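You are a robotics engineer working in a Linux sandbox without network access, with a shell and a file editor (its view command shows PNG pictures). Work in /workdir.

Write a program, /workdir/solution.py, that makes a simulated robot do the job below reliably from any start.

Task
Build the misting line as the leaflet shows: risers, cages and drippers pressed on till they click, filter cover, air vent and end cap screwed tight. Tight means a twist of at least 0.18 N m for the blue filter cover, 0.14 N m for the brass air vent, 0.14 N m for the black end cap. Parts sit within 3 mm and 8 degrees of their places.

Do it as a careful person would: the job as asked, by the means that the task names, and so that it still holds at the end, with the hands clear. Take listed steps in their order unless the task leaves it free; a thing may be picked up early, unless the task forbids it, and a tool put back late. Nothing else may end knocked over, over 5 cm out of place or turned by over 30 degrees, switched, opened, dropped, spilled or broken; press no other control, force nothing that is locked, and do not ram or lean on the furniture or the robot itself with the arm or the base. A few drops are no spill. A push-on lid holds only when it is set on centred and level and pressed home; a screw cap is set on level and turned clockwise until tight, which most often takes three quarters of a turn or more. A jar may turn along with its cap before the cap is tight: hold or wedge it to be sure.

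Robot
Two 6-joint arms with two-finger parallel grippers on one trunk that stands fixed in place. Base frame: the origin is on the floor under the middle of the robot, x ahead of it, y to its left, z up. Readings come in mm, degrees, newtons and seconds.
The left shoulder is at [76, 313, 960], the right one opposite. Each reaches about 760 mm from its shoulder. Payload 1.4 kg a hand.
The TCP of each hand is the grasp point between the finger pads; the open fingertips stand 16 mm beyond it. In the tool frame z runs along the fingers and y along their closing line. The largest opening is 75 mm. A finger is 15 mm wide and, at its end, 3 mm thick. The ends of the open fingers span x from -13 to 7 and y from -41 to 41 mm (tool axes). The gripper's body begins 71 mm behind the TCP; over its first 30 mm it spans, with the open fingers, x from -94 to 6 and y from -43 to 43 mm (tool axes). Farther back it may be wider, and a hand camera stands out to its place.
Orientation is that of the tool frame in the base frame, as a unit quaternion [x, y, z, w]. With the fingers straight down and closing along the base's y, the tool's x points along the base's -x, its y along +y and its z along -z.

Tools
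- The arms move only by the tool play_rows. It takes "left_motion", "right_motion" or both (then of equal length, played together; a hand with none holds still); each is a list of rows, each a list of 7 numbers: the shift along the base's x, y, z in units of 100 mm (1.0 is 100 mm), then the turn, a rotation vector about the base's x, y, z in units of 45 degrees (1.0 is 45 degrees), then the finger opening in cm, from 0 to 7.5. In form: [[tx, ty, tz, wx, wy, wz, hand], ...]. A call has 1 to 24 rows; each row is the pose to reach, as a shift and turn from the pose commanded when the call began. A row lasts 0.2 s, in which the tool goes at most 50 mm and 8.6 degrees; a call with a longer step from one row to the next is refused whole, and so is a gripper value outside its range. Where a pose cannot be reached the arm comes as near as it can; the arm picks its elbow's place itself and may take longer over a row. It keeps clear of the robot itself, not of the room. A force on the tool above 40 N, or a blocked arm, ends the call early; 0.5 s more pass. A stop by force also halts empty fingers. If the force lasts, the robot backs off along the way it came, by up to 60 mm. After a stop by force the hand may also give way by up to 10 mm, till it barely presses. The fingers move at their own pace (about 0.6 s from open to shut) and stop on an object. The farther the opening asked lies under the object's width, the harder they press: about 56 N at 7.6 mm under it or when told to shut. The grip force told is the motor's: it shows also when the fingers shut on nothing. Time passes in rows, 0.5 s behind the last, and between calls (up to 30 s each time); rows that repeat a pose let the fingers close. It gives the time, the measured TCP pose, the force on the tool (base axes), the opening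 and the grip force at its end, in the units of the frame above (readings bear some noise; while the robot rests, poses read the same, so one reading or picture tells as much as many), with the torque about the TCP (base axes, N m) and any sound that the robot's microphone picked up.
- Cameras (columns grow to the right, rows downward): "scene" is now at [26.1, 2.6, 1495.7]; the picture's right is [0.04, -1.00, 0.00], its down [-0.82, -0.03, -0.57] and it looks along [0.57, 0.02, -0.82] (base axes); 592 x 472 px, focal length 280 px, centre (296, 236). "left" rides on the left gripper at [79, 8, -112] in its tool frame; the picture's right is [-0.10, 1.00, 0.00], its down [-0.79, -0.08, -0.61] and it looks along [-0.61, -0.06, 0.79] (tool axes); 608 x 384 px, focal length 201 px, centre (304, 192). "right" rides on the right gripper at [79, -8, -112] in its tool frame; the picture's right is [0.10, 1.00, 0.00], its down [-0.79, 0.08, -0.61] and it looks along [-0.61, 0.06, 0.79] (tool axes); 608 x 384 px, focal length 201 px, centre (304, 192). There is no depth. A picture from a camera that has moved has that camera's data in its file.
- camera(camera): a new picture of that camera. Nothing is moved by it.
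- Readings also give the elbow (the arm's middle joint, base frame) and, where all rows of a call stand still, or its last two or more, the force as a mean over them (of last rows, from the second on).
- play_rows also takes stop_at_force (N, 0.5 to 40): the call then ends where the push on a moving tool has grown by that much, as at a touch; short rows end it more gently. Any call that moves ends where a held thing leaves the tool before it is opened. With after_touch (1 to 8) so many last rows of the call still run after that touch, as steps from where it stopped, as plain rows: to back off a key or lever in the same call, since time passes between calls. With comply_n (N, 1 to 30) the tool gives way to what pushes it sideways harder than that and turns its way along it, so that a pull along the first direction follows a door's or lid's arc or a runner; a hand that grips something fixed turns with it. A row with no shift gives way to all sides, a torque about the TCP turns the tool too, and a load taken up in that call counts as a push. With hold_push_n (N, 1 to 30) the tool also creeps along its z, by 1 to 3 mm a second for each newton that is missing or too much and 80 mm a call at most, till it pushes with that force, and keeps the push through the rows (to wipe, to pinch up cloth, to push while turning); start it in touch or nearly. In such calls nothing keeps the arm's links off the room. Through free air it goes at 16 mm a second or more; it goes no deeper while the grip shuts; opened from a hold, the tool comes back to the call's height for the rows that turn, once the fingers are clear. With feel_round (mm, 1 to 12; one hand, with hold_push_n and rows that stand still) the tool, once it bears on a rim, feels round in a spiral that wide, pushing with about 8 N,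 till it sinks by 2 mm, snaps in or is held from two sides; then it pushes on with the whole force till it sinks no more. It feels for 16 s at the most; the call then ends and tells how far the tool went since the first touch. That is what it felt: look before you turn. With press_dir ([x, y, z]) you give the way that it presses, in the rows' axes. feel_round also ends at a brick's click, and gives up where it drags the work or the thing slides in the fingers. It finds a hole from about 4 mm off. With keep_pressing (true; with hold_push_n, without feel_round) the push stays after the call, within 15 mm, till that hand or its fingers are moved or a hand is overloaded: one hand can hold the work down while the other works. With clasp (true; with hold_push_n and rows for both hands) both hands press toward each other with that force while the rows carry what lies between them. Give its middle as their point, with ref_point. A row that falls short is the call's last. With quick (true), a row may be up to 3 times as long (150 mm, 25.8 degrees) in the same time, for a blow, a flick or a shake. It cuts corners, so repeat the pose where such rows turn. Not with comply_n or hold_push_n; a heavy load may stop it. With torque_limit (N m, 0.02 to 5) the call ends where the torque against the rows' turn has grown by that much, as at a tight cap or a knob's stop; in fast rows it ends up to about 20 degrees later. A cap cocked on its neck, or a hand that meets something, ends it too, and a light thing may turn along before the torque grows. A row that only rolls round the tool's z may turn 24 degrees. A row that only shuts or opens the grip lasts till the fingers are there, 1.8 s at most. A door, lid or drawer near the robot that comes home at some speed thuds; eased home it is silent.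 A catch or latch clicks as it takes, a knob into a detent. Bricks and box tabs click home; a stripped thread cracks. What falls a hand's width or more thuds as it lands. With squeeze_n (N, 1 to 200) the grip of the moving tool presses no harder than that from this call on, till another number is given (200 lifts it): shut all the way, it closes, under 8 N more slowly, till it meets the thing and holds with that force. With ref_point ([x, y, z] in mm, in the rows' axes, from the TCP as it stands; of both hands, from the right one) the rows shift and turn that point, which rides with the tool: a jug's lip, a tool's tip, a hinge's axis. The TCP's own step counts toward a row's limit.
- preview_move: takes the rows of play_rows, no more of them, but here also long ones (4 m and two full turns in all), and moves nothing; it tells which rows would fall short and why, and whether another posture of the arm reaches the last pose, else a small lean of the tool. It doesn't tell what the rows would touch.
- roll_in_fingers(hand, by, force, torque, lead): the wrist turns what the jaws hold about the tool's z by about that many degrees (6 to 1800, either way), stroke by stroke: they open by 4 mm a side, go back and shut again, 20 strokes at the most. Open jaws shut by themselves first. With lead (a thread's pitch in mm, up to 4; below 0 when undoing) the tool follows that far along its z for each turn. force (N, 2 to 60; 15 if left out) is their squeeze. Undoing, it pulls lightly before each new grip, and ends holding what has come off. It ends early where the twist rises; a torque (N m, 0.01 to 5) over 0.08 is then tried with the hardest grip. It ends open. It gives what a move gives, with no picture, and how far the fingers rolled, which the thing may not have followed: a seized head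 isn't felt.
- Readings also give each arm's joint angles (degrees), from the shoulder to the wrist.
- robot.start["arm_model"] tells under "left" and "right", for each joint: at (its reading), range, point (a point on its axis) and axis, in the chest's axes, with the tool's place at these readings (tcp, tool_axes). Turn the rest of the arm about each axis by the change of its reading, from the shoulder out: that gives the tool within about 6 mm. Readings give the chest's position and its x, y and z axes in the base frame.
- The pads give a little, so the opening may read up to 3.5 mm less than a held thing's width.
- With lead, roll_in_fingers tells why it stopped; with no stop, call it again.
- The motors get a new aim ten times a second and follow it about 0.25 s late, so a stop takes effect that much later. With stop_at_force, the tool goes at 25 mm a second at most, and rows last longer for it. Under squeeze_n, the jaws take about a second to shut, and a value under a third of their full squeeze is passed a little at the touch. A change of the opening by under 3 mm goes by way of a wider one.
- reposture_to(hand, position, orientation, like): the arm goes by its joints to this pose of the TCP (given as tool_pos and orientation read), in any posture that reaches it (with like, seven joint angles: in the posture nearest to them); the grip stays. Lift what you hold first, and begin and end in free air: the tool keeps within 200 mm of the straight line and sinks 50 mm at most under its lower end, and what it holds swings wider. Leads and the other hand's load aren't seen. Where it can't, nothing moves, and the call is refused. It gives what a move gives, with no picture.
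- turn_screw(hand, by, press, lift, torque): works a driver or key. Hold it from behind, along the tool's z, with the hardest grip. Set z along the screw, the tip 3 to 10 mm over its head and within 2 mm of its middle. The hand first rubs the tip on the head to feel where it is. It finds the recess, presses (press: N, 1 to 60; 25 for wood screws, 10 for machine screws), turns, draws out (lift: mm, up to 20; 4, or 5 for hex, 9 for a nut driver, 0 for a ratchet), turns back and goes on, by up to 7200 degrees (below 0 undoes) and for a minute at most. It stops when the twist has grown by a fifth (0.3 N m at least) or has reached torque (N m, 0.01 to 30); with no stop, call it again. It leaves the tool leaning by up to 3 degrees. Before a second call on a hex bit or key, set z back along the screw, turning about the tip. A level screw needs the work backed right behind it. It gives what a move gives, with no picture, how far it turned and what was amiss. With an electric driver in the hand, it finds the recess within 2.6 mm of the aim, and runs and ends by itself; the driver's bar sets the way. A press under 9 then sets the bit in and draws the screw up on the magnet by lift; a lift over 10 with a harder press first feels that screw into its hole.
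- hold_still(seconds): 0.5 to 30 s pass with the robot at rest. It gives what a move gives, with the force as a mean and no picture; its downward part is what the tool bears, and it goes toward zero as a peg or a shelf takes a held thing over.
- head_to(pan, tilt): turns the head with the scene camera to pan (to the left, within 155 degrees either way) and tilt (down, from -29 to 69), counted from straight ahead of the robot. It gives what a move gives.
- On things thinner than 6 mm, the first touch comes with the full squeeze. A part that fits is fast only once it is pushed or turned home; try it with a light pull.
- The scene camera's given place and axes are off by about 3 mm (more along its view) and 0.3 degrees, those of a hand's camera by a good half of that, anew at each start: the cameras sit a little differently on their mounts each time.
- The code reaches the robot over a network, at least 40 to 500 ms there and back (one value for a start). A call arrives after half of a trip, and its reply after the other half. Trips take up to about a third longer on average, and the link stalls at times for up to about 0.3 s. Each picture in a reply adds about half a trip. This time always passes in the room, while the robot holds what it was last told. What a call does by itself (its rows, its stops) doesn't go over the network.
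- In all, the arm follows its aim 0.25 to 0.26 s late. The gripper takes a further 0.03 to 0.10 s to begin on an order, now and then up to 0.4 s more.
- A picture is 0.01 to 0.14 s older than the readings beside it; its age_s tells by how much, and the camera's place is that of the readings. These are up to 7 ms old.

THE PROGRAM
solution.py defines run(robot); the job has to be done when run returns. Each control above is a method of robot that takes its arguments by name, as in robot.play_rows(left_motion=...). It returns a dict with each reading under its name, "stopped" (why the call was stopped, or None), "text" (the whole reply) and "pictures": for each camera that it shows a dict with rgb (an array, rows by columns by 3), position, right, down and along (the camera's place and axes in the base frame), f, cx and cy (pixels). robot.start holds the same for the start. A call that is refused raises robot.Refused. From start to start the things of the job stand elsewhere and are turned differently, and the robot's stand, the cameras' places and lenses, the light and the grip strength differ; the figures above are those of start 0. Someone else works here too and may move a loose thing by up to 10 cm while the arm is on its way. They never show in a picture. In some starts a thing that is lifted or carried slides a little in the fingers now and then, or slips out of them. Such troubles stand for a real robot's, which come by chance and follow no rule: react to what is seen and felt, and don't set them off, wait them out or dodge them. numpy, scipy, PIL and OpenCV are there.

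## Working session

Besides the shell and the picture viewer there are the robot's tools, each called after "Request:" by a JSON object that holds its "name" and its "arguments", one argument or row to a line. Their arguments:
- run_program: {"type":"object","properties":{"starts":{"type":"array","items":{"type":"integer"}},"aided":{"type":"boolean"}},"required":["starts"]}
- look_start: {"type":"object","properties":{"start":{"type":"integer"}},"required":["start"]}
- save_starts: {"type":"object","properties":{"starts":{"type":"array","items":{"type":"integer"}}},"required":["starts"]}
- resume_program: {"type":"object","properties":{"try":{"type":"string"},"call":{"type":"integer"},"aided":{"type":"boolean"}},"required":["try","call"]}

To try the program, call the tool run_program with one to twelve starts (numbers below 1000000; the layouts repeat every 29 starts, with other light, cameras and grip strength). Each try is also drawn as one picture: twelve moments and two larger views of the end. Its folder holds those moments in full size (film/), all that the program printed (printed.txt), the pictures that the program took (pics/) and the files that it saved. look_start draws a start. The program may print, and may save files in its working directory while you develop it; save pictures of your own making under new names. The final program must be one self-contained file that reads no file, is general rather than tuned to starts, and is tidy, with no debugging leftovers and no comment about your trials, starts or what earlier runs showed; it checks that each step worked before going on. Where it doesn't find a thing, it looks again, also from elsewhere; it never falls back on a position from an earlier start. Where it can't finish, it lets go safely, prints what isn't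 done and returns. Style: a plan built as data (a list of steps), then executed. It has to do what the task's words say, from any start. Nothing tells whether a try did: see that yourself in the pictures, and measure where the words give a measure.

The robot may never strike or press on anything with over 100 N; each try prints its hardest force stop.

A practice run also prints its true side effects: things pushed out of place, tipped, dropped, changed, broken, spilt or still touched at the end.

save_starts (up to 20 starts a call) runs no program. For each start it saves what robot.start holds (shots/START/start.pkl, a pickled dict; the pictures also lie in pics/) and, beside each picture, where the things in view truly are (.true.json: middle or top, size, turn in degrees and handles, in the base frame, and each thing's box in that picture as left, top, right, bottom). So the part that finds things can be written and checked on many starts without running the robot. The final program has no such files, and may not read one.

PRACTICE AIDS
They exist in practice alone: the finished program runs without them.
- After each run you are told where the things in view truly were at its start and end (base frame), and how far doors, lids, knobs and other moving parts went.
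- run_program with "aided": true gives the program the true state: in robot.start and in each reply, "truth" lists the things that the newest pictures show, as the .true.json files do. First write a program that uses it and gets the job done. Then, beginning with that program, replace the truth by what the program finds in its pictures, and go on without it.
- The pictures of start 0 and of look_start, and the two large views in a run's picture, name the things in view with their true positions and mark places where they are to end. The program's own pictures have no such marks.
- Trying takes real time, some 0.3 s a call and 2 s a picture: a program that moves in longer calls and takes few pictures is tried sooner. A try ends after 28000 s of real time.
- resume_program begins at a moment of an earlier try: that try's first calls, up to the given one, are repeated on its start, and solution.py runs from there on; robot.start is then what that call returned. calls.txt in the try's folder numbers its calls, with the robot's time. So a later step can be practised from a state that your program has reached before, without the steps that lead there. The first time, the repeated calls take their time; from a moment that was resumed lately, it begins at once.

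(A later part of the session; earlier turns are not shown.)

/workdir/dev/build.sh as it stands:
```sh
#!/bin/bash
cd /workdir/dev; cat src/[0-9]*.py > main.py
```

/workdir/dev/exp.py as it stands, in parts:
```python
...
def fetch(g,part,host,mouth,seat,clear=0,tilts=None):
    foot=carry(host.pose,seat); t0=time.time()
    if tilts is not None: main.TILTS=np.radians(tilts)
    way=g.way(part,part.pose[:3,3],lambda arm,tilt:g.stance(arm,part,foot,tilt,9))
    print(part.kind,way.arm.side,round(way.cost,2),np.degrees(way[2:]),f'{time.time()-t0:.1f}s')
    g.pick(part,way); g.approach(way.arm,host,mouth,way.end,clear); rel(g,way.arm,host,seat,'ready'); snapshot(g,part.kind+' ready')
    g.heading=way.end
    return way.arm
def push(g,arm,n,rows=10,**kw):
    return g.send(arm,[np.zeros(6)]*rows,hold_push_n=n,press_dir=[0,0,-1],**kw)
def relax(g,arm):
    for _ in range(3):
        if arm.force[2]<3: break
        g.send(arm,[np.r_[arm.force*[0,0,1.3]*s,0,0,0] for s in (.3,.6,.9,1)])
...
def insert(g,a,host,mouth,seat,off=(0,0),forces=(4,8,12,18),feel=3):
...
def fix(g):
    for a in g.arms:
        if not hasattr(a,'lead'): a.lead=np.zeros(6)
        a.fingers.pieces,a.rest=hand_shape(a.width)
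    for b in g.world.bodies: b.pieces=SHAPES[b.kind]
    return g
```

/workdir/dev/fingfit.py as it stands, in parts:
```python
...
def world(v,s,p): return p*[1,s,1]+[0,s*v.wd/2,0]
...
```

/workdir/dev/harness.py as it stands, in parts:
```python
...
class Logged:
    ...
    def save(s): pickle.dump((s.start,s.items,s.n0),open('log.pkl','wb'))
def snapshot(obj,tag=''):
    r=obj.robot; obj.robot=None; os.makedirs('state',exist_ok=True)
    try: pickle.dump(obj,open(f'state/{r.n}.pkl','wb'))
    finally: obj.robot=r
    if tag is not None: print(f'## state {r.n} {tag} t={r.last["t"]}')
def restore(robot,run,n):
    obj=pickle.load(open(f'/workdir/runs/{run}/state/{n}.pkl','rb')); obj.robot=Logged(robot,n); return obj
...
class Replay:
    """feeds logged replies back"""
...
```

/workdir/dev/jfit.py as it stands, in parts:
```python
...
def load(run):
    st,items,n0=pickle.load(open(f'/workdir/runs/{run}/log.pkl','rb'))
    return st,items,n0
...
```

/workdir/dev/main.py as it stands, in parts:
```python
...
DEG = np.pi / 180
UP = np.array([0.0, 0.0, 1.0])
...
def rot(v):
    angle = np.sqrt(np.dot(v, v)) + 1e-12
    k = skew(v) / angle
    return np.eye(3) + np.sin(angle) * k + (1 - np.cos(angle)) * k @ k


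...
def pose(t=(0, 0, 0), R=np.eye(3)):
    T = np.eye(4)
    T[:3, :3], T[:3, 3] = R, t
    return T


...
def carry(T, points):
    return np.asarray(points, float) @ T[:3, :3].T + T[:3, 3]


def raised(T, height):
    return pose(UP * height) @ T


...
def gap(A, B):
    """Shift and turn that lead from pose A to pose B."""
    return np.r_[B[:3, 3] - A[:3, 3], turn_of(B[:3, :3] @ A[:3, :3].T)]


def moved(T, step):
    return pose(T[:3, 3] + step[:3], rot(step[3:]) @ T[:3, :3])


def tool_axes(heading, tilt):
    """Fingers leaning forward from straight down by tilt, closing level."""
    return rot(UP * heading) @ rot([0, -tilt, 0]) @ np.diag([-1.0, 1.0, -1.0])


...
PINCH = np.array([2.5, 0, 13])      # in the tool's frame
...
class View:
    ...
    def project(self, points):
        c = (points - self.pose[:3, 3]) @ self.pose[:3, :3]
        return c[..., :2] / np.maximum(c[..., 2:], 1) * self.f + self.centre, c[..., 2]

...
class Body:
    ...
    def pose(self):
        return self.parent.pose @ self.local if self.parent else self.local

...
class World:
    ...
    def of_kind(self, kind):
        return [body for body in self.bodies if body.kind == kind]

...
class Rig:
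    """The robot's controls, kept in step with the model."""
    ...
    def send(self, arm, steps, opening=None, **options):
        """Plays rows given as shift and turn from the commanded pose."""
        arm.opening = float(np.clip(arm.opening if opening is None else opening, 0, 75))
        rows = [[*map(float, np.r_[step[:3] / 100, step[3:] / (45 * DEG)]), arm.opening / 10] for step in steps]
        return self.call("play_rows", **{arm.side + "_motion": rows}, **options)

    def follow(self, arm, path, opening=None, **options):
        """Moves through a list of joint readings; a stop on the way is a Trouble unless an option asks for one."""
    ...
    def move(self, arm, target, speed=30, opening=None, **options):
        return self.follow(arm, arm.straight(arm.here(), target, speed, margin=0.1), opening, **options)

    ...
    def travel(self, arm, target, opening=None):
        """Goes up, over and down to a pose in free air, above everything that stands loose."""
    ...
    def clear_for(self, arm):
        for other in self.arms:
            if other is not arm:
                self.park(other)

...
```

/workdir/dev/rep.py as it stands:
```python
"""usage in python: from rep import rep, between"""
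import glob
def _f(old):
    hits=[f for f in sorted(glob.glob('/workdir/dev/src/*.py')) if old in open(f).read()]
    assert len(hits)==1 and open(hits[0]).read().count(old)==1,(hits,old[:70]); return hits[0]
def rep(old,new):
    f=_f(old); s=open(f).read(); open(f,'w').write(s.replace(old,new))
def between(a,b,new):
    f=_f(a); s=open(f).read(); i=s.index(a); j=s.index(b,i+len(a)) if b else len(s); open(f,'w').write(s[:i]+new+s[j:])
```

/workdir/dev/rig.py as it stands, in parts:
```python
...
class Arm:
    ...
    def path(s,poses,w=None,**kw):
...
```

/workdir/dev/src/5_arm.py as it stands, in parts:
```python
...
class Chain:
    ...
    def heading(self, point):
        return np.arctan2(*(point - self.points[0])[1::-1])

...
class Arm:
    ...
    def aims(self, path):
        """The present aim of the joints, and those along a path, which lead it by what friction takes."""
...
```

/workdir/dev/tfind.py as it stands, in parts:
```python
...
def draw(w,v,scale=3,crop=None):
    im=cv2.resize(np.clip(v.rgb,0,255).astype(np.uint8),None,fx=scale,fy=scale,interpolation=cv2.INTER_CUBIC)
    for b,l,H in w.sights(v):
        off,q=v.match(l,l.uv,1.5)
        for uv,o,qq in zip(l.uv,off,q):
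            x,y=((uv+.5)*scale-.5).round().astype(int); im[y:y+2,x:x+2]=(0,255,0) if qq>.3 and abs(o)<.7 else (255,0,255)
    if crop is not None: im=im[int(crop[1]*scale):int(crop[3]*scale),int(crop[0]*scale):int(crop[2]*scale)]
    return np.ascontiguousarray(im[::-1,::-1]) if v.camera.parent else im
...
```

Request:
{"name": "resume_program", "arguments": {
  "try": "013_start6",
  "call": 174
}}

```text
start 6: the program ran to its end; ended at 302 s after 32 calls; force stops 0; side effects: mist riser blue is still touched; picture: runs/014_start6/film.png
truly, at the start (base frame, mm): orange nozzle middle [490.0, -109.0, 768.0], turned -71.0 degrees; white spinner middle [445.0, 76.0, 745.0], turned -121.0 degrees; orange nozzle middle [504.0, -149.0, 768.0], turned -71.0 degrees; white spinner middle [405.0, 146.0, 745.0], turned -112.0 degrees; orange nozzle middle [517.0, -190.0, 768.0], turned -71.0 degrees; white spinner middle [463.0, 28.0, 745.0], turned -55.0 degrees; filter screen middle [525.0, 232.0, 775.0], turned -82.0 degrees; rubber seal middle [421.0, 232.0, 758.0], turned -93.0 degrees; green riser middle [537.0, 71.0, 790.0], turned -84.0 degrees; grey cage middle [430.0, -251.0, 761.0], turned -85.0 degrees; yellow riser middle [528.0, 160.0, 790.0], turned -84.0 degrees; grey cage middle [590.0, -237.0, 761.0], turned -92.0 degrees; blue riser middle [533.0, 116.0, 790.0], turned -84.0 degrees; grey cage middle [660.0, -304.0, 761.0], turned -71.0 degrees; red dripper middle [542.0, 26.0, 764.0], turned -84.0 degrees; red dripper middle [546.0, -19.0, 764.0], turned -84.0 degrees
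truly, at the end (base frame, mm): filter screen middle [525.0, 232.0, 775.0], turned -82.0 degrees; rubber seal middle [421.0, 232.0, 758.0], turned -93.0 degrees; green riser middle [625.0, 100.0, 833.0], turned -69.0 degrees; yellow riser middle [527.0, 157.0, 790.0], turned -87.0 degrees; grey cage middle [590.0, -237.0, 761.0], turned -92.0 degrees; blue riser middle [627.0, -20.0, 855.0], turned -96.0 degrees; grey cage middle [660.0, -304.0, 761.0], turned -71.0 degrees; red dripper middle [625.0, -115.0, 807.0], turned -156.0 degrees; red dripper middle [625.0, -73.0, 807.0], turned -93.0 degrees; blue filter cover middle [706.0, 321.0, 779.0], turned -119.0 degrees; brass air vent middle [462.0, 162.0, 762.0], turned -106.0 degrees; black end cap middle [385.0, -62.0, 749.0], turned -94.0 degrees; riser block middle [532.0, 67.0, 750.0], turned -87.0 degrees; leaflet middle [837.0, -13.0, 873.0], turned -75.0 degrees; nozzle block middle [504.0, -149.0, 750.0], turned -71.0 degrees; clear cloche middle [433.0, 575.0, 780.0], turned -90.0 degrees
.9 -0.3]
   still 266.9 [622.9 -15.7 920.4] [26.  59.9 36.2 40.7 87.2  1.5] [-1.  -0.9  0.1]
   still 268.1 [622.9 -15.7 920.4] [26.  59.9 36.2 40.7 87.2  1.5] [-1.4 -1.6  0.1]
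   still 269.4 [622.9 -15.7 920.5] [26.  59.9 36.2 40.7 87.2  1.5] [-0.5  0.  -0.6]
   still 270.5 [622.9 -15.7 920.5] [26.  59.9 36.2 40.7 87.2  1.5] [-1.  -1.4 -0.6]
up 20 272.1 [622.6 -16.3 939.1] [25.9 61.2 29.6 45.9 87.1  1.5] [-3.5 -2.  -0.4]
   still 273.3 [622.7 -16.3 939.4] [25.9 61.2 29.5 45.9 87.1  1.5] [-3.4 -1.3 -1.9]
   still 274.5 [622.7 -16.3 939.5] [25.9 61.2 29.5 45.9 87.1  1.5] [-3.4 -0.9 -1.2]
   still 275.7 [622.8 -16.3 939.6] [25.9 61.2 29.5 45.9 87.1  1.5] [-3.1 -1.7 -1.5]
   still 276.9 [622.9 -16.2 939.6] [25.9 61.2 29.4 45.9 87.1  1.5] [-3.5 -1.8 -1.3]
   still 278.1 [623.  -16.1 939.7] [25.9 61.3 29.4 45.9 87.1  1.5] [-3.4 -1.9 -1.3]
down 2 279.0 [623.4 -15.6 936. ] [25.9 61.7 29.3 45.8 87.1  1.5] [2.8 1.5 0.1]
   still 280.2 [623.3 -15.9 935.6] [25.9 61.7 29.4 45.7 87.1  1.5] [ 0.5 -0.2 -0.6]
   still 281.4 [623.3 -15.9 935.6] [25.9 61.7 29.4 45.7 87.1  1.5] [0.7 0.  0.2]
   still 282.7 [623.3 -15.9 935.6] [25.9 61.7 29.4 45.7 87.1  1.5] [0.5 0.4 0.4]
   still 283.9 [623.3 -15.9 935.6] [25.9 61.7 29.4 45.7 87.1  1.5] [ 1.1 -0.2 -0.4]
down 10 slow 286.6 [622.1 -16.7 921.3] [25.9 60.7 34.2 42.5 87.1  1.5] [1.8 1.  0. ]
   still 287.8 [622.1 -16.7 921.3] [25.9 60.7 34.2 42.5 87.1  1.5] [2.4 1.4 0. ]
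   still 289.1 [622.1 -16.7 921.3] [25.9 60.7 34.2 42.5 87.1  1.5] [1.1 1.1 0.6]
   still 290.3 [622.1 -16.8 921.3] [25.9 60.7 34.2 42.5 87.1  1.5] [ 1.2 -0.3 -0.8]
x 1 slow 292.2 [623.3 -15.9 923.6] [25.9 60.6 34.1 42.3 87.1  1.5] [1.5 0.5 0.4]
   still 293.4 [623.3 -15.9 923.5] [25.9 60.6 34.1 42.3 87.1  1.5] [ 0.9  0.3 -0.1]
   still 294.6 [623.3 -15.9 923.5] [25.9 60.6 34.2 42.3 87.1  1.5] [ 0.9  0.3 -0.1]
  zero row 295.5 [623.3 -15.9 923.5] [25.9 60.6 34.2 42.3 87.1  1.5] [1.2 0.1 0.6]
  zero row 296.4 [623.2 -15.9 923.5] [25.9 60.6 34.2 42.3 87.1  1.5] [ 0.9  0.9 -1.5]
  zero row 297.4 [623.2 -16.  923.5] [25.9 60.6 34.2 42.3 87.1  1.5] [1.1 0.5 0.6]
  zero row 298.3 [623.2 -16.  923.5] [25.9 60.6 34.2 42.3 87.1  1.5] [ 1.6  1.3 -0.3]
  -1 row 299.3 [623.  -14.9 923.2] [26.  60.6 34.3 42.1 87.1  1.5] [5.2 2.9 0.8]
  -1 row 300.2 [623.4 -16.  921.2] [25.9 60.6 34.6 41.8 87.1  1.5] [0.7 0.  0.1]
  -1 row 301.2 [623.4 -16.  921.4] [25.9 60.6 34.6 41.8 87.1  1.5] [ 0.2  0.  -0.2]
  -1 row 302.1 [623.5 -16.2 920. ] [25.9 60.7 34.8 41.6 87.1  1.5] [1.2 0.5 0.5]
```

```bash
cd /workdir; cat runs/014_start6/printed.txt | cut -c1-330 | head -n 16
```

```text
   still 264.5 [622.8 -15.8 920.3] [26.  59.9 36.3 40.7 87.2  1.5] [-1.1 -1.1 -0.3]
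   still 265.7 [622.8 -15.8 920.3] [26.  59.9 36.3 40.7 87.2  1.5] [-1.3 -0.9 -0.3]
   still 266.9 [622.9 -15.7 920.4] [26.  59.9 36.2 40.7 87.2  1.5] [-1.  -0.9  0.1]
   still 268.1 [622.9 -15.7 920.4] [26.  59.9 36.2 40.7 87.2  1.5] [-1.4 -1.6  0.1]
   still 269.4 [622.9 -15.7 920.5] [26.  59.9 36.2 40.7 87.2  1.5] [-0.5  0.  -0.6]
   still 270.5 [622.9 -15.7 920.5] [26.  59.9 36.2 40.7 87.2  1.5] [-1.  -1.4 -0.6]
up 20 272.1 [622.6 -16.3 939.1] [25.9 61.2 29.6 45.9 87.1  1.5] [-3.5 -2.  -0.4]
   still 273.3 [622.7 -16.3 939.4] [25.9 61.2 29.5 45.9 87.1  1.5] [-3.4 -1.3 -1.9]
   still 274.5 [622.7 -16.3 939.5] [25.9 61.2 29.5 45.9 87.1  1.5] [-3.4 -0.9 -1.2]
   still 275.7 [622.8 -16.3 939.6] [25.9 61.2 29.5 45.9 87.1  1.5] [-3.1 -1.7 -1.5]
   still 276.9 [622.9 -16.2 939.6] [25.9 61.2 29.4 45.9 87.1  1.5] [-3.5 -1.8 -1.3]
   still 278.1 [623.  -16.1 939.7] [25.9 61.3 29.4 45.9 87.1  1.5] [-3.4 -1.9 -1.3]
down 2 279.0 [623.4 -15.6 936. ] [25.9 61.7 29.3 45.8 87.1  1.5] [2.8 1.5 0.1]
   still 280.2 [623.3 -15.9 935.6] [25.9 61.7 29.4 45.7 87.1  1.5] [ 0.5 -0.2 -0.6]
   still 281.4 [623.3 -15.9 935.6] [25.9 61.7 29.4 45.7 87.1  1.5] [0.7 0.  0.2]
   still 282.7 [623.3 -15.9 935.6] [25.9 61.7 29.4 45.7 87.1  1.5] [0.5 0.4 0.4]
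```

```bash
cd /workdir; df -h . | tail -1; du -sh runs; ls -la runs/013_start6/state | head -5; cat dev/tfind.py | head -40; cat tmp/multi.py; nproc; free -g | head -2
```

```text
/dev/vda        252G  2.6G   79G   4% /
331M	runs
total 4008
drwxr-xr-x 2 agent agent   4096 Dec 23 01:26 .
drwxr-xr-x 5 agent agent   4096 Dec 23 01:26 ..
-rw-r--r-- 1 agent agent 508494 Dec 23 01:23 174.pkl
-rw-r--r-- 1 agent agent 508414 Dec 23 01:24 194.pkl
import sys,pickle,json,time
from main import *
from PIL import Image
np.set_printoptions(suppress=True,linewidth=160,precision=2)
KINDS=["manifold","leaflet","riser block","nozzle block","seal stand","seal","green riser","yellow riser","blue riser"]+["dripper"]*2+["nozzle"]*3+["cover","vent","screen","end cap"]+["cage"]*3+["spinner"]*3
NAMES={'seal':'rubber seal','screen':'filter screen','cover':'blue filter cover','vent':'brass air vent','end cap':'black end cap','dripper':'red dripper','nozzle':'orange nozzle','spinner':'white spinner','cage':'grey cage'}
def draw(w,v,scale=3,crop=None):
    im=cv2.resize(np.clip(v.rgb,0,255).astype(np.uint8),None,fx=scale,fy=scale,interpolation=cv2.INTER_CUBIC)
    for b,l,H in w.sights(v):
        off,q=v.match(l,l.uv,1.5)
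        for uv,o,qq in zip(l.uv,off,q):
            x,y=((uv+.5)*scale-.5).round().astype(int); im[y:y+2,x:x+2]=(0,255,0) if qq>.3 and abs(o)<.7 else (255,0,255)
    if crop is not None: im=im[int(crop[1]*scale):int(crop[3]*scale),int(crop[0]*scale):int(crop[2]*scale)]
    return np.ascontiguousarray(im[::-1,::-1]) if v.camera.parent else im
def compare(w,truth):
    out=[]
    for b in w.bodies:
        ts=[t for t in truth if t['name']==NAMES.get(b.kind,b.kind)]
        if not b.known: out.append(f'{b.kind}:NONE'); continue
        if not ts: continue
        d=min(np.linalg.norm(b.pose[:2,3]-t['centre'][:2]) for t in ts)
        if d>(9 if b.kind!="leaflet" else 20): out.append(f"{b.kind}:{d:.0f}({b.score or 0:.2f},{getattr(b,'best',0):.2f})")
    return ' '.join(out)
if __name__=='__main__':
    ims=[]
    for k in map(int,sys.argv[1:]):
        st=pickle.load(open(f'/workdir/shots/{k}/start.pkl','rb')); t0=time.time()
        truth=[t for c in('scene','left','right') for t in json.load(open(f'/workdir/shots/{k}/pics/000_{c}.true.json'))['things']]
        w=World(); L,R=Arm(w,st,'left'),Arm(w,st,'right'); head=Body(w,'camera'); head.put(None,picture_pose(st['pictures']['scene']),spread(2,3,.3,.3))
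        v=View(st['pictures']['scene'],head)
        for b in w.bodies:
            if b.parent is None: w.find(v,b)
        t1=time.time(); w.observe(v)
        print(k,f'{t1-t0:.1f}s {time.time()-t1:.1f}s',w.line.pose[:2,3] if w.line.known else None,compare(w,truth),"|"," ".join(f"{b.best:.2f}" for b in w.bodies[:15]))
        c=v.project(np.array([[560,0,760.]]))[0][0]; ims.append(draw(w,v,3,[c[0]-145,c[1]-100,c[0]-145+290,c[1]+50])[:449,:869])
    if len(ims)%2==0: Image.fromarray(np.vstack([np.hstack(ims[i:i+2]) for i in range(0,min(len(ims),6),2)])).save('/workdir/tmp/a.png')
from PIL import Image, ImageDraw
def multi(items,out,cols,size):
    W=Image.new('RGB',(cols*size,-(-len(items)//cols)*size))
    for k,(f,cx,cy,h) in enumerate(items):
        im=Image.open(f).convert('RGB').rotate(180).crop((cx-h,cy-h,cx+h,cy+h)).resize((size,size),Image.BICUBIC)
        W.paste(im,((k%cols)*size,(k//cols)*size))
    W.save(out)
2
               total        used        free      shared  buff/cache   available
Mem:               3           0           3           0           0           3
```

```bash
cd /workdir/dev; python3 - <<'E'
from rep import rep, between
rep("def follow(self, arm, path, opening=None, **options):","def follow(self, arm, path, opening=None, lead=2.5, **options):")
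rep("aims = arm.aims(path[first:first + 24])","aims = arm.aims(path[first:first + 24], lead)")
rep("def aims(self, path):","def aims(self, path, gain):")
rep("lead + 2.5 * (goal - q)","lead + gain * (goal - q)")
rep("error * [0.85, 0.85, 0.7, 0.7, 0.7, 0.7]), 10)","error * [0.85, 0.85, 0.7, 0.7, 0.7, 0.7]), 10, lead=0)")
E
./build.sh
cat >> exp.py <<'E'
_look=Rig.look
def look(self,arm=None):
    if isinstance(self.robot,Logged): snapshot(self,None)
    return _look(self,arm)
Rig.look=look
E
cat > ov.py <<'E'
"""ov.py RUN half n n n : overlays of looks (call numbers), centred on the fingertips"""
import sys; sys.path.insert(0,'/workdir/dev')
from exp import *
from tfind import draw
from PIL import Image
def seen(run,n,R=None):
    g=fix(pickle.load(open(f'/workdir/runs/{run}/state/{n-1}.pkl','rb'))); g.robot=R or Replay(run); g.robot.n=n-1
    cam=g.robot.items[n-1-g.robot.n0][1]['camera']; arm={'left':g.arms[0],'right':g.arms[1]}.get(cam)
    return g,arm,g.look(arm)
def looks(run):
    R=Replay(run); return [R.n0+i+1 for i,it in enumerate(R.items) if it[0]=='camera']
if __name__=='__main__':
    run,half=sys.argv[1],int(sys.argv[2]); ims=[]; R=Replay(run); size=390
    if len(sys.argv)==3: print(looks(run)); sys.exit()
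    for n in map(int,sys.argv[3:]):
        g,arm,v=seen(run,n,R)
        c=v.project(carry(arm.pose,PINCH)[None])[0][0] if arm else np.array([296,236.]); h=half
        c=np.clip(c,h,v.corner-h) if h<190 else np.array([304,192]); sc=size/2/h
        crop=[c[0]-h,max(c[1]-h,0),c[0]+h,c[1]+h]
        raw=cv2.resize(np.clip(v.rgb,0,255).astype(np.uint8),None,fx=sc,fy=sc,interpolation=cv2.INTER_CUBIC)[int(crop[1]*sc):int(crop[3]*sc),int(crop[0]*sc):int(crop[2]*sc)]
        if arm: raw=raw[::-1,::-1]
        pair=[cv2.resize(np.ascontiguousarray(i),(size,size)) for i in(raw,draw(g.world,v,sc,crop))]
        cv2.putText(pair[0],str(n),(3,14),0,.5,(255,255,0)); ims.append(np.hstack(pair))
        print(n,' '.join(f'{b.kind}:{b.score:.2f}' for b in [a.fingers for a in g.arms]+g.world.bodies if b.score is not None))
    if len(ims)%2: ims.append(0*ims[0])
    Image.fromarray(np.vstack([np.hstack(ims[i:i+2]) for i in range(0,len(ims),2)])).save('/workdir/tmp/a.png')
E
cat > ../solution.py <<'E'
import sys; sys.path.insert(0,'/workdir/dev')
from exp import *
def run(robot):
    g=fix(restore(robot,'013_start6',263)); r=g.robot; w=g.world; M=w.line
    try:
        G=w.of_kind('green riser')[0]; N=w.of_kind('nozzle')[0]; w.of_kind('blue riser')[0].local=None
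        a=fetch(g,w.of_kind('spinner')[0],N,[0,0,28.4],[0,0,20]); insert(g,a,N,28.4,[0,0,20],(0,0),(2,))
        for p in w.of_kind('cage'): print(p.pose[:3,3])
        c=min(w.of_kind('cage'),key=lambda p:p.pose[0,3])
        a=fetch(g,c,G,[0,0,87.8],[0,0,78],20); insert(g,a,G,87.8,[0,0,78],(0,0),(2,4,8,12))
    except Exception: traceback.print_exc(file=sys.stdout)
    try:
        a=fetch(g,w.of_kind('seal')[0],M,[0,0,72],[0,0,55]); insert(g,a,M,72,[0,0,55],(0,0),(2,))
        a=fetch(g,w.of_kind('screen')[0],M,[0,0,72],[0,0,40]); insert(g,a,M,72,[0,0,40],(0,0),(2,3,3))
        a=fetch(g,w.of_kind('cover')[0],M,[0,0,72],[0,0,59],40)
    except Exception: traceback.print_exc(file=sys.stdout)
    r.save()
E
```

```text
(no output)
```

Request:
{"name": "resume_program", "arguments": {
  "try": "013_start6",
  "call": 263
}}

```text
start 6: the program ran to its end; ended at 675 s after 179 calls; force stops 0; side effects: mist bowl is still touched; picture: runs/015_start6/film.png
truly, at the start (base frame, mm): orange nozzle middle [490.0, -109.0, 768.0], turned -71.0 degrees; white spinner middle [445.0, 76.0, 745.0], turned -121.0 degrees; orange nozzle middle [504.0, -149.0, 768.0], turned -71.0 degrees; white spinner middle [405.0, 146.0, 745.0], turned -112.0 degrees; orange nozzle middle [517.0, -190.0, 768.0], turned -71.0 degrees; white spinner middle [463.0, 28.0, 745.0], turned -55.0 degrees; filter screen middle [525.0, 232.0, 775.0], turned -82.0 degrees; rubber seal middle [421.0, 232.0, 758.0], turned -93.0 degrees; green riser middle [537.0, 71.0, 790.0], turned -84.0 degrees; grey cage middle [430.0, -251.0, 761.0], turned -85.0 degrees; yellow riser middle [528.0, 160.0, 790.0], turned -84.0 degrees; grey cage middle [590.0, -237.0, 761.0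], turned -92.0 degrees; blue riser middle [533.0, 116.0, 790.0], turned -84.0 degrees; grey cage middle [660.0, -304.0, 761.0], turned -71.0 degrees; red dripper middle [542.0, 26.0, 764.0], turned -84.0 degrees; red dripper middle [546.0, -19.0, 764.0], turned -84.0 degrees
truly, at the end (base frame, mm): orange nozzle middle [489.0, -107.0, 768.0], turned -72.0 degrees; white spinner middle [627.0, 99.0, 892.0], turned -110.0 degrees; orange nozzle middle [503.0, -148.0, 768.0], turned -72.0 degrees; white spinner middle [405.0, 146.0, 745.0], turned -112.0 degrees; orange nozzle middle [626.0, 99.0, 881.0], turned -41.0 degrees; white spinner middle [463.0, 28.0, 745.0], turned -55.0 degrees; filter screen middle [626.0, 229.0, 830.0], turned -79.0 degrees; rubber seal middle [626.0, 230.0, 797.0], turned -90.0 degrees; green riser middle [625.0, 100.0, 833.0], turned -69.0 degrees; grey cage middle [632.0, 100.0, 894.0], turned -52.0 degrees; yellow riser middle [625.0, 40.0, 833.0], turned -96.0 degrees; grey cage middle [590.0, -237.0, 761.0], turned -92.0 degrees; blue riser middle [669.0, 20.0, 759.0], turned 133.0 degrees; grey cage middle [660.0, -304.0, 761.0], turned -71.0 degrees; red dripper middle [625.0, -115.0, 807.0], turned -156.0 degrees; red dripper middle [625.0, -73.0, 807.0], turned -93.0 degrees
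 down: foot [-0.25  1.01  3.94] lean [-0.2  0.7] w 52.7 F [0.2 0.4 0.5] T [ 0.    0.   -0.02] t=578.2 None 
  [365] push 2: foot [-0.28  2.34  2.18] lean [-0.3  0.2] w 52.7 F [-1.1 -0.4  3.1] T [ 0.08 -0.04  0.03] t=580.9 None 
  [366] seen: foot [-0.15  2.18  2.58] lean [-0.3  0.3] w 52.7 F [-1.1 -0.4  3.1] T [ 0.08 -0.04  0.03] sc 0.30 0.61
  [367] relaxed: foot [0.25 2.29 3.1 ] lean [-0.3  0.2] w 52.7 F [-0.2 -0.2  0.2] T [ 0.06 -0.04 -0.03] t=582.5 None 
   released 
   lift error [ 0.5  -0.5  -2.14] 
  [370] left seal 0.5933997686136923 [-0.11 -0.71 56.19] [-0.09  0.09]
## state 370 seal done t=585.7
screen left 0.0 [35.   -8.31 -7.2 ] 0.0s
  grip screen 23.2 53.1 [ 0.2  -0.17  0.09] 0.7386756884554684
  lifted 0.6887584742453395 23.2 [-0.09 -0.33  0.27  0.24  0.03 -0.16]
  over 0.7783375709907296 0.5669538217207925
  near 0.7182692334198006 0.5279127256722504 [ 0.74 -1.82  1.42 -0.12 -0.26  0.01]
  [398] ready: foot [ 0.64 -0.23 35.17] lean [-0.2 -0.1] w 23.2 F [-4.7  0.5 -1.1] T [ 0.01 -0.03  0.01] sc 0.72 0.53
## state 398 screen ready t=618.8
  [399] down: foot [ 1.05  0.98 30.79] lean [-0.3 -0.3] w 23.2 F [0.4 0.2 0.9] T [ 0.    0.04 -0.02] t=620.6 None 
  [400] down: foot [ 0.41  1.86 26.66] lean [-0.3 -0.3] w 23.2 F [-0.9  0.6  0.4] T [ 0.03  0.01 -0.03] t=622.1 None 
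  [401] push 2: foot [ 0.75  2.28 14.22] lean [-0.3 -0.4] w 23.2 F [-0.7  0.3  3.2] T [-0.01  0.06  0.01] t=624.9 None 
  [402] push 3: foot [ 0.62  2.49 14.23] lean [-0.3 -0.5] w 23.2 F [-0.4 -0.1  5.6] T [0.02 0.05 0.01] t=627.6 None 
  [403] push 3: foot [ 0.39  2.58 14.26] lean [-0.2 -0.6] w 23.2 F [-0.5  0.8  3.6] T [ 0.    0.1  -0.03] t=630.3 None 
  [404] seen: foot [ 0.81  2.5  14.86] lean [-0.3 -0.6] w 23.2 F [-0.5  0.8  3.6] T [ 0.    0.1  -0.03] sc 0.73 0.52
  [405] relaxed: foot [ 0.6   2.43 15.52] lean [-0.2 -0.5] w 23.0 F [-0.2 -0.1  0.2] T [ 0.01  0.01 -0.02] t=631.8 None 
   released 
   lift error [ 0.09 -0.1  -2.37] 
  [408] left screen 0.7769801014842149 [ 0.38 -0.   55.54] [0.16 0.05]
## state 408 screen done t=635.3
cover left 0.1 [45.    1.73 -7.2 ] 0.2s
  grip cover 48.6 53.5 [-0.13  0.06 -0.49] 0.5767556917735711
  lifted 0.43513599451395346 48.6 [ 0.73  0.1   0.4  -0.15  0.76  0.15]
  over 0.5192103180456455 0.5515765727310991
  near 0.5312138853505753 0.517759552949722 [-0.21  0.59  2.06  0.11 -0.27  0.07]
  [442] ready: foot [-0.37 -0.55 55.91] lean [-0.  -0.2] w 48.6 F [ 0.2 -1.1 -0.6] T [ 0.    0.02 -0.01] sc 0.53 0.52
## state 442 cover ready t=674.6
```

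```bash
cd /workdir; cat runs/015_start6/printed.txt | cut -c1-330 | head -c -1400
```

```text
spinner left 0.05 [ 40.   -30.35 -19.6 ] 0.4s
  grip spinner 14.3 52.8 [-0.76 -1.17  0.07] 0.8205301730347188
  lifted 0.7084202736628276 14.3 [ 0.57 -0.44  0.11  0.74  0.16 -0.62]
  over 0.4298015725556056 0.7943629726806394
  near 0.471406787531374 0.668216247931855 [-0.58 -2.43 -0.59  3.42  0.6   0.99]
  [293] ready: foot [ 0.18  0.22 12.24] lean [-0.3 -0.5] w 14.3 F [0.  0.2 0.9] T [-0.04  0.   -0.02] sc 0.47 0.67
## state 293 spinner ready t=444.8
  [294] down: foot [-0.83  0.75  5.64] lean [-0.3 -0.3] w 14.3 F [ 1.4  0.4 -0.3] T [ 0.01  0.04 -0.02] t=446.5 None 
  [295] feel: foot [-3.01 -2.78 -1.8 ] lean [2.5 1.9] w 14.3 F [-5.1  2.   8.5] T [0.   0.14 0.03] t=465.0 None the left tool went since the first touch: [-0.1, 0.2, -0.1]
  [296] seen: foot [-2.67 -2.39  0.91] lean [ 7.5 12.7] w 14.3 F [-5.1  2.   8.5] T [0.   0.14 0.03] sc 0.43 0.54
  [297] push 2: foot [-2.19 -2.49  1.48] lean [ 6.9 12.5] w 14.3 F [-2.7  0.7  5.6] T [-0.01  0.02  0.03] t=468.4 None 
  [298] seen: foot [-2.12 -2.28  0.98] lean [ 6.1 13.3] w 14.3 F [-2.7  0.7  5.6] T [-0.01  0.02  0.03] sc 0.46 0.45
  [299] relaxed: foot [-2.69 -1.28  2.16] lean [ 6.1 13.4] w 14.3 F [-3.7  2.   1.3] T [-0.01 -0.03  0.01] t=470.0 None 
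   released 
   lift error [-1.38  1.11 -5.48] 
  [302] left spinner 0.8772830959824556 [-1.32 -1.52 18.93] [2.09 1.14]
## state 302 spinner done t=473.3
[ 589.19 -237.83  740.04]
[ 428.58 -250.23  740.44]
[ 658.89 -304.77  739.82]
cage left 0.11 [ 45.   -56.19 -19.62] 0.3s
  grip cage 27.8 52.6 [ 0.22 -0.02  0.13] 0.5431554497509875
  lifted 0.5839348818458313 27.8 [-1.14  0.08  1.15  0.03 -1.15 -0.03]
  over 0.5214359429652335 0.501378042370633
  near 0.5343877458316298 0.5313293598456446 [-0.72 -0.33 -0.84  0.14 -0.12 -0.1 ]
  [330] ready: foot [-1.6   0.72 35.98] lean [ 0.1 -0.4] w 27.8 F [-1.9  0.  -0.2] T [0.01 0.01 0.  ] sc 0.53 0.53
## state 330 cage ready t=510.3
  [331] down: foot [-1.59  0.03 29.77] lean [ 0.2 -0.3] w 27.8 F [-0.1 -0.6 -0.1] T [ 0.01 -0.03  0.04] t=512.0 None 
  [332] down: foot [-1.41  0.17 24.06] lean [ 0.1 -0.4] w 27.8 F [ 0.4 -0.6  0.1] T [-0.01  0.02  0.01] t=513.6 None 
  [333] feel: foot [1.76 9.49 7.46] lean [-5.6 -7.4] w 27.8 F [-1.8 -0.1  9.5] T [ 0.04  0.19 -0.04] t=532.7 None the left tool went since the first touch: [-0.2, 0.2, -1.5]
  [334] seen: foot [ 4.7   9.17 10.73] lean [-6.1 -7.6] w 27.8 F [-1.8 -0.1  9.5] T [ 0.04  0.19 -0.04] sc 0.41 0.52
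  [335] push 2: foot [ 4.23  8.72 11.11] lean [-5.9 -7.5] w 27.8 F [-1.4  0.   3.6] T [-0.06 -0.02 -0.04] t=536.0 None 
  [336] push 4: foot [ 3.9   8.66 11.06] lean [-5.9 -7.5] w 27.8 F [-1.1 -0.4  5.3] T [-0.03 -0.03 -0.02] t=538.7 None 
  [337] push 8: foot [ 3.84  9.03 10.38] lean [-5.9 -7.4] w 27.8 F [-2.1 -0.3  7.5] T [ 0.    0.14 -0.02] t=541.4 None 
  [338] push 12: foot [ 4.38 10.31  9.09] lean [-6.3 -8.1] w 27.8 F [-4.9 -0.5 10.7] T [0.01 0.31 0.02] t=544.1 None 
  [339] seen: foot [ 1.47  5.5  10.08] lean [-2.  -0.5] w 27.8 F [-4.9 -0.5 10.7] T [0.01 0.31 0.02] sc 0.45 0.55
  [340] relaxed: foot [ 3.41  5.71 13.13] lean [-2.3 -0.7] w 27.8 F [-3.9  0.9  2.5] T [ 0.08  0.08 -0.02] t=545.8 None 
   released 
   lift error [-1.39  0.64 -6.04] 
  [343] left cage 0.5052875543256176 [ 0.    0.   91.13] [-2.27 -0.73]
## state 343 cage done t=549.2
seal left 0.0 [ 35.   -10.73  -7.2 ] 0.1s
  grip seal 52.7 53.0 [ 0.32  0.69 -0.75] 0.6729505843242132
  lifted 0.645709581761018 52.7 [-0.29 -0.05  0.5  -0.42  0.82  0.28]
  over 0.6717700762634109 0.553622117494392
  near 0.6025215934975897 0.5811492461378026 [ 0.37 -0.72 -0.34  0.06 -0.04 -0.13]
  [362] ready: foot [-0.22  0.27 18.7 ] lean [-0.1  0.1] w 52.7 F [-1.8  0.4  0.8] T [0.02 0.03 0.02] sc 0.60 0.58
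## state 362 seal ready t=574.9
  [363] down: foot [-0.15  1.9  16.29] lean [-0.1  0. ] w 52.7 F [-3.1 -0.6  2.1] T [-0.09  0.03  0.  ] t=576.6 None 
  [364] down: foot [-0.25  1.01  3.94] lean [-0.2  0.7] w 52.7 F [0.2 0.4 0.5] T [ 0.    0.   -0.02] t=578.2 None 
  [365] push 2: foot [-0.28  2.34  2.18] lean [-0.3  0.2] w 52.7 F [-1.1 -0.4  3.1] T [ 0.08 -0.04  0.03] t=580.9 None 
  [366] seen: foot [-0.15  2.18  2.58] lean [-0.3  0.3] w 52.7 F [-1.1 -0.4  3.1] T [ 0.08 -0.04  0.03] sc 0.30 0.61
  [367] relaxed: foot [0.25 2.29 3.1 ] lean [-0.3  0.2] w 52.7 F [-0.2 -0.2  0.2] T [ 0.06 -0.04 -0.03] t=582.5 None 
   released 
   lift error [ 0.5  -0.5  -2.14] 
  [370] left seal 0.5933997686136923 [-0.11 -0.71 56.19] [-0.09  0.09]
## state 370 seal done t=585.7
screen left 0.0 [35.   -8.31 -7.2 ] 0.0s
  grip screen 23.2 53.1 [ 0.2  -0.17  0.09] 0.7386756884554684
  lifted 0.6887584742453395 23.2 [-0.09 -0.33  0.27  0.24  0.03 -0.16]
  over 0.7783375709907296 0.5669538217207925
  near 0.7182692334198006 0.5279127256722504 [ 0.74 -1.82  1.42 -0.12 -0.26  0.01]
  [398] ready: foot [ 0.64 -0.23 35.17] lean [-0.2 -0.1] w 23.2 F [-4.7  0.5 -1.1] T [ 0.01 -0.03  0.01] sc 0.72 0.53
## state 398 screen ready t=618.8
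  [399] down: foot [ 1.05  0.98 
```

```bash
cd /workdir/dev; python3 ov.py 015_start6 60
```

```text
[265, 270, 277, 280, 289, 296, 298, 302, 304, 309, 312, 315, 323, 334, 339, 343, 345, 349, 353, 356, 361, 366, 370, 373, 377, 381, 384, 391, 404, 408, 410, 414, 424, 427, 435]
```

```bash
cd /workdir/dev; python3 ov.py 015_start6 45 270 277 280 289 302 309 315 323
```

```text
270 fingers:0.84 fingers:0.88 manifold:0.64 leaflet:0.74 riser block:0.86 nozzle block:0.81 vent:0.57 screen:0.70 cage:0.53 cage:0.61 cage:0.75 end cap:0.58 spinner:0.82 spinner:0.56 spinner:0.76 nozzle:0.69 nozzle:0.54
277 fingers:0.84 fingers:0.88 manifold:0.65 leaflet:0.73 riser block:0.92 nozzle block:0.82 vent:0.57 screen:0.73 cage:0.27 cage:0.62 cage:0.61 end cap:0.66 spinner:0.71 spinner:0.68 spinner:0.77 green riser:0.85 nozzle:0.69 nozzle:0.59
280 fingers:0.84 fingers:0.88 manifold:0.65 leaflet:0.87 nozzle block:0.54 cover:0.85 cage:0.59 cage:0.73 spinner:0.43 yellow riser:0.49 green riser:0.48 dripper:0.83 dripper:0.86 nozzle:0.79
289 fingers:0.84 fingers:0.88 manifold:0.66 leaflet:0.86 riser block:0.39 nozzle block:0.30 cover:0.77 cage:0.67 cage:0.82 spinner:0.47 yellow riser:0.54 green riser:0.54 dripper:0.86 dripper:0.87 nozzle:0.67
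302 fingers:0.88 fingers:0.88 manifold:0.67 leaflet:0.86 cover:0.87 cage:0.62 cage:0.77 spinner:0.88 yellow riser:0.51 green riser:0.53 dripper:0.80 dripper:0.89 nozzle:0.56
309 fingers:0.89 fingers:0.88 manifold:0.66 leaflet:0.96 nozzle block:0.94 cage:0.64 cage:0.54 cage:0.69 nozzle:0.80
315 fingers:0.89 fingers:0.88 manifold:0.66 leaflet:0.88 cage:0.66 cage:0.52 cage:0.73 spinner:0.72 yellow riser:0.54 green riser:0.50 dripper:0.86 dripper:0.87 nozzle:0.77
323 fingers:0.89 fingers:0.88 manifold:0.67 leaflet:0.87 cover:0.82 cage:0.62 cage:0.53 cage:0.76 yellow riser:0.53 green riser:0.53 dripper:0.83 dripper:0.89 nozzle:0.63
```

View /workdir/tmp/a.png

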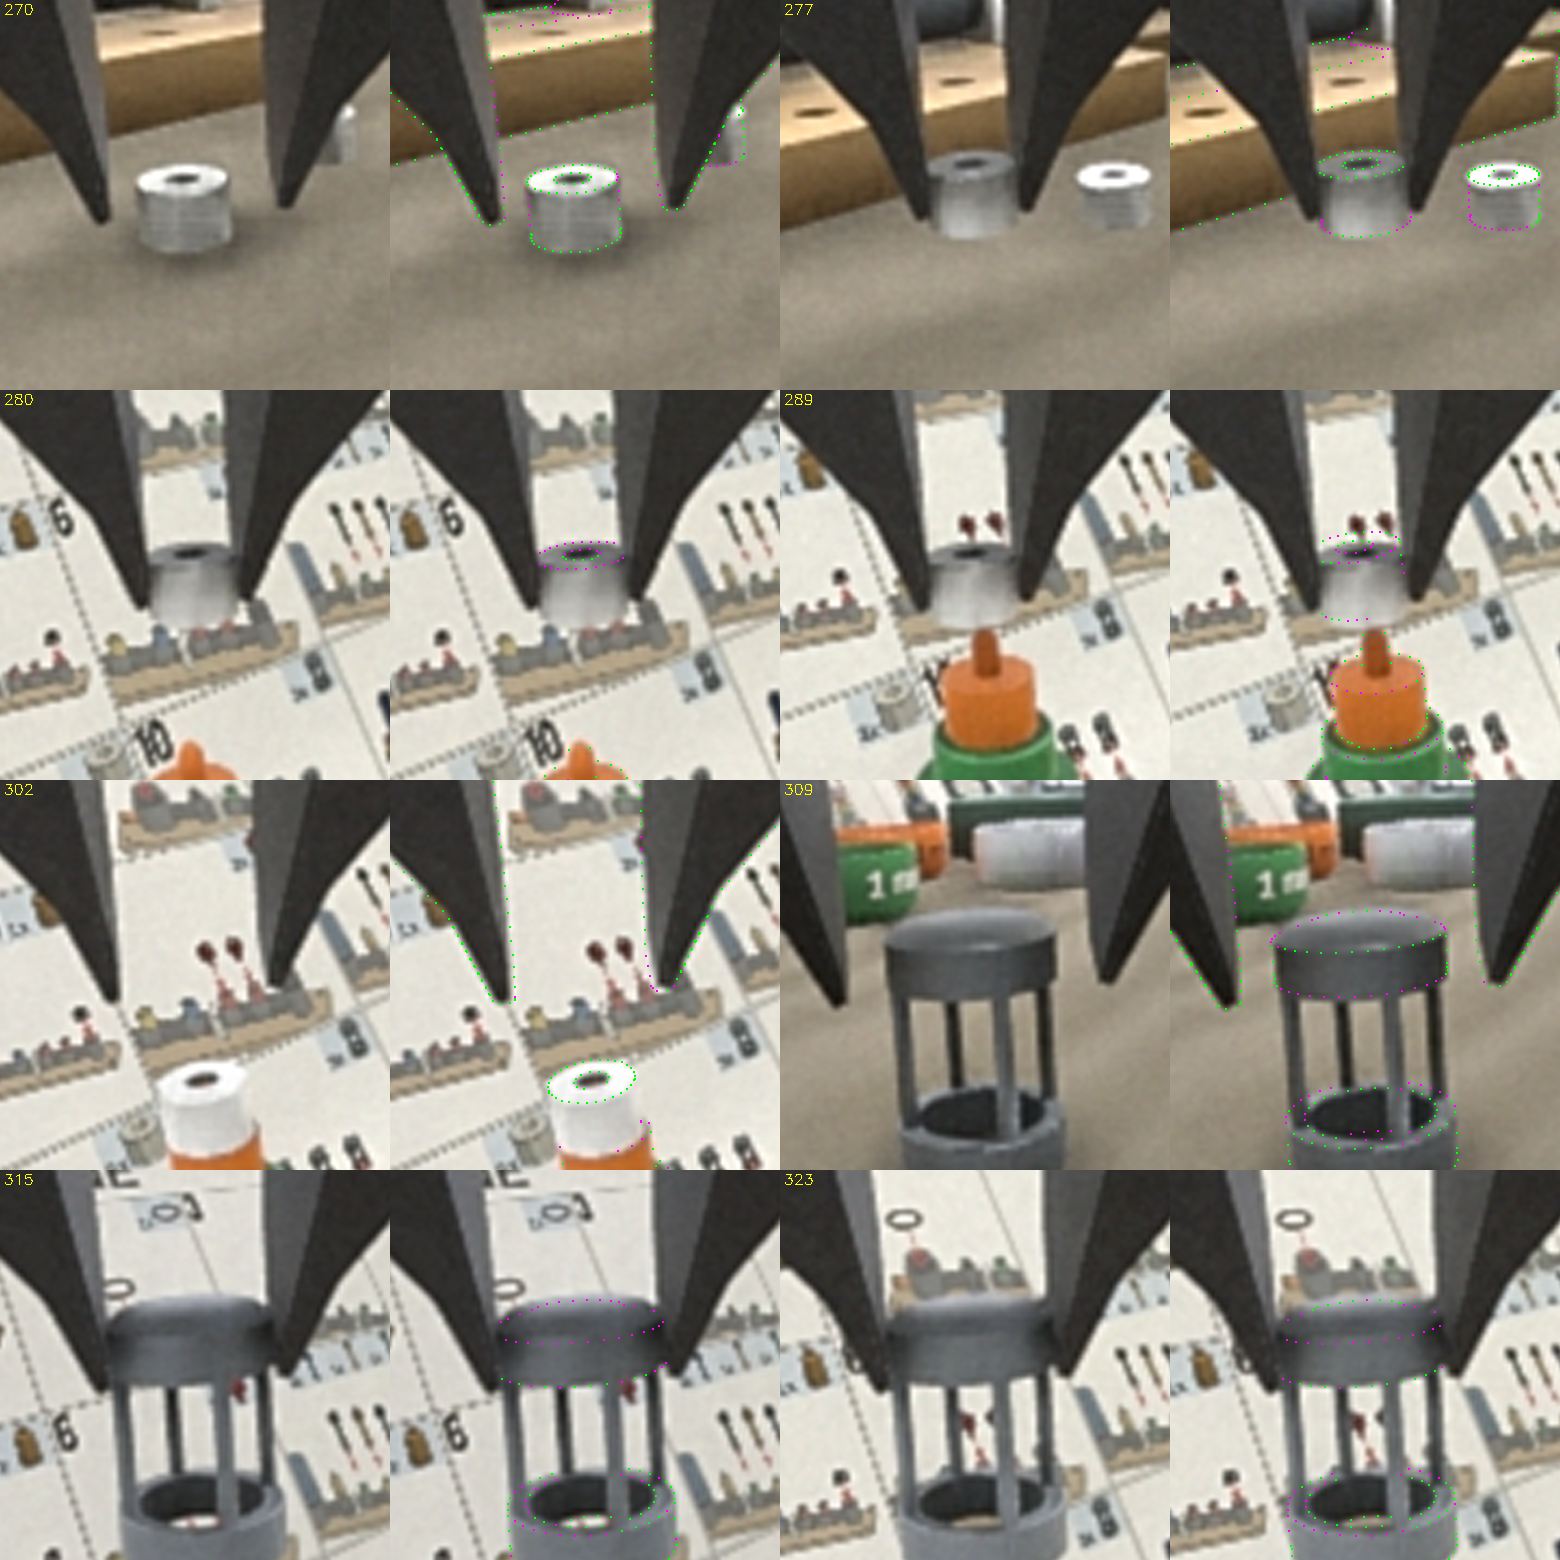

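```bash
cd /workdir; cat > solution.py <<'E'
import sys; sys.path.insert(0,'/workdir/dev')
from exp import *
def run(robot):
    g=fix(restore(robot,'008_start6',17)); r=g.robot; w=g.world; M=w.line; rng=np.random.default_rng(1); D=[]
    try:
        for a,P,tilt in((g.arms[1],(625,-30,900),42),(g.arms[0],(625,100,900),42),(g.arms[0],(625,230,850),35)):
            g.clear_for(a); h=a.chain.heading(np.array(P)); T0=pose(P,tool_axes(h,tilt*DEG)); g.travel(a,T0); Rr=rot(-UP*h)
            for trial in range(18):
                s,d=trial%3,trial//3%3
                g.move(a,raised(T0,14),10); T=moved(T0,np.r_[rng.normal(size=2),0,0,0,0]); g.move(a,raised(T,2),8); errs=[]
                for k in range(6):
                    e=gap(a.pose,T); errs.append(Rr@e[:3])
                    if k>1 and np.hypot(*e[:2])<.45 and abs(e[2])<1.5: break
                    if s==0: g.send(a,[e*[.85,.85,.7,.7,.7,.7]])
                    if s==1: g.send(a,[e*[.6,.6,.4,.3,.3,.3]*f for f in(.25,.5,.75,1)])
                    if s==2: g.send(a,[e*[.6,.6,0.3,0,0,0]])
                else: errs.append(Rr@gap(a.pose,T)[:3])
                A=a.pose; a.lead=0*a.lead if False else a.lead
                if d==0: push(g,a,2,1); B=a.pose; g.relax(a); C=a.pose
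                if d==1: g.move(a,raised(A,-4),2,lead=0); B=C=a.pose
                if d==2: g.move(a,raised(A,-4),2); B=C=a.pose
                D.append((a.side,P,s,d,errs,Rr@gap(A,B)[:3],Rr@gap(B,C)[:3]))
        pickle.dump(D,open('D.pkl','wb'))
    except Exception: traceback.print_exc(file=sys.stdout)
    r.save()
E
cat > tmp/t3.py <<'E'
import pickle,sys,numpy as np
np.set_printoptions(suppress=True,precision=1,linewidth=200)
D=pickle.load(open(f'/workdir/runs/{sys.argv[1]}/D.pkl','rb'))
for s in sorted({x[2] for x in D}):
    print('settle',s)
    for x in D:
        if x[2]==s: print('  ',x[0][0],x[1][1],' '.join(f'{e[0]:4.1f},{e[1]:4.1f},{e[2]:4.1f} |' for e in x[4]))
for d in sorted({x[3] for x in D}):
    print('down',d,' '.join(str(x[5]) for x in D if x[3]==d)); print('  relax',' '.join(str(x[6]) for x in D if x[3]==d and x[6].any()))
E
```

```text
(no output)
```

Request:
{"name": "resume_program", "arguments": {
  "try": "008_start6",
  "call": 17
}}

```text
start 6: the program ran to its end; ended at 590 s after 434 calls; force stops 0; side effects: none; picture: runs/016_start6/film.png
truly, at the start (base frame, mm): orange nozzle middle [490.0, -109.0, 768.0], turned -71.0 degrees; white spinner middle [445.0, 76.0, 745.0], turned -121.0 degrees; orange nozzle middle [504.0, -149.0, 768.0], turned -71.0 degrees; white spinner middle [405.0, 146.0, 745.0], turned -112.0 degrees; orange nozzle middle [517.0, -190.0, 768.0], turned -71.0 degrees; white spinner middle [463.0, 28.0, 745.0], turned -55.0 degrees; filter screen middle [525.0, 232.0, 775.0], turned -82.0 degrees; rubber seal middle [421.0, 232.0, 758.0], turned -93.0 degrees; green riser middle [537.0, 71.0, 790.0], turned -84.0 degrees; grey cage middle [430.0, -251.0, 761.0],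 turned -85.0 degrees; yellow riser middle [528.0, 160.0, 790.0], turned -84.0 degrees; grey cage middle [590.0, -237.0, 761.0], turned -92.0 degrees; blue riser middle [533.0, 116.0, 790.0], turned -84.0 degrees; grey cage middle [660.0, -304.0, 761.0], turned -71.0 degrees; red dripper middle [542.0, 26.0, 764.0], turned -84.0 degrees; red dripper middle [546.0, -19.0, 764.0], turned -84.0 degrees
truly, at the end (base frame, mm): orange nozzle middle [490.0, -109.0, 768.0], turned -71.0 degrees; white spinner middle [445.0, 76.0, 745.0], turned -121.0 degrees; orange nozzle middle [504.0, -149.0, 768.0], turned -71.0 degrees; white spinner middle [405.0, 146.0, 745.0], turned -112.0 degrees; orange nozzle middle [517.0, -190.0, 768.0], turned -71.0 degrees; white spinner middle [463.0, 28.0, 745.0], turned -55.0 degrees; filter screen middle [525.0, 232.0, 775.0], turned -82.0 degrees; rubber seal middle [421.0, 232.0, 758.0], turned -93.0 degrees; green riser middle [537.0, 71.0, 790.0], turned -84.0 degrees; grey cage middle [430.0, -251.0, 761.0], turned -85.0 degrees; yellow riser middle [528.0, 160.0, 790.0], turned -84.0 degrees; grey cage middle [590.0, -237.0, 761.0], turned -92.0 degrees; blue riser middle [533.0, 116.0, 790.0], turned -84.0 degrees; grey cage middle [660.0, -304.0, 761.0], turned -71.0 degrees; red dripper middle [542.0, 26.0, 764.0], turned -84.0 degrees; red dripper middle [546.0, -19.0, 764.0], turned -84.0 degrees
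```

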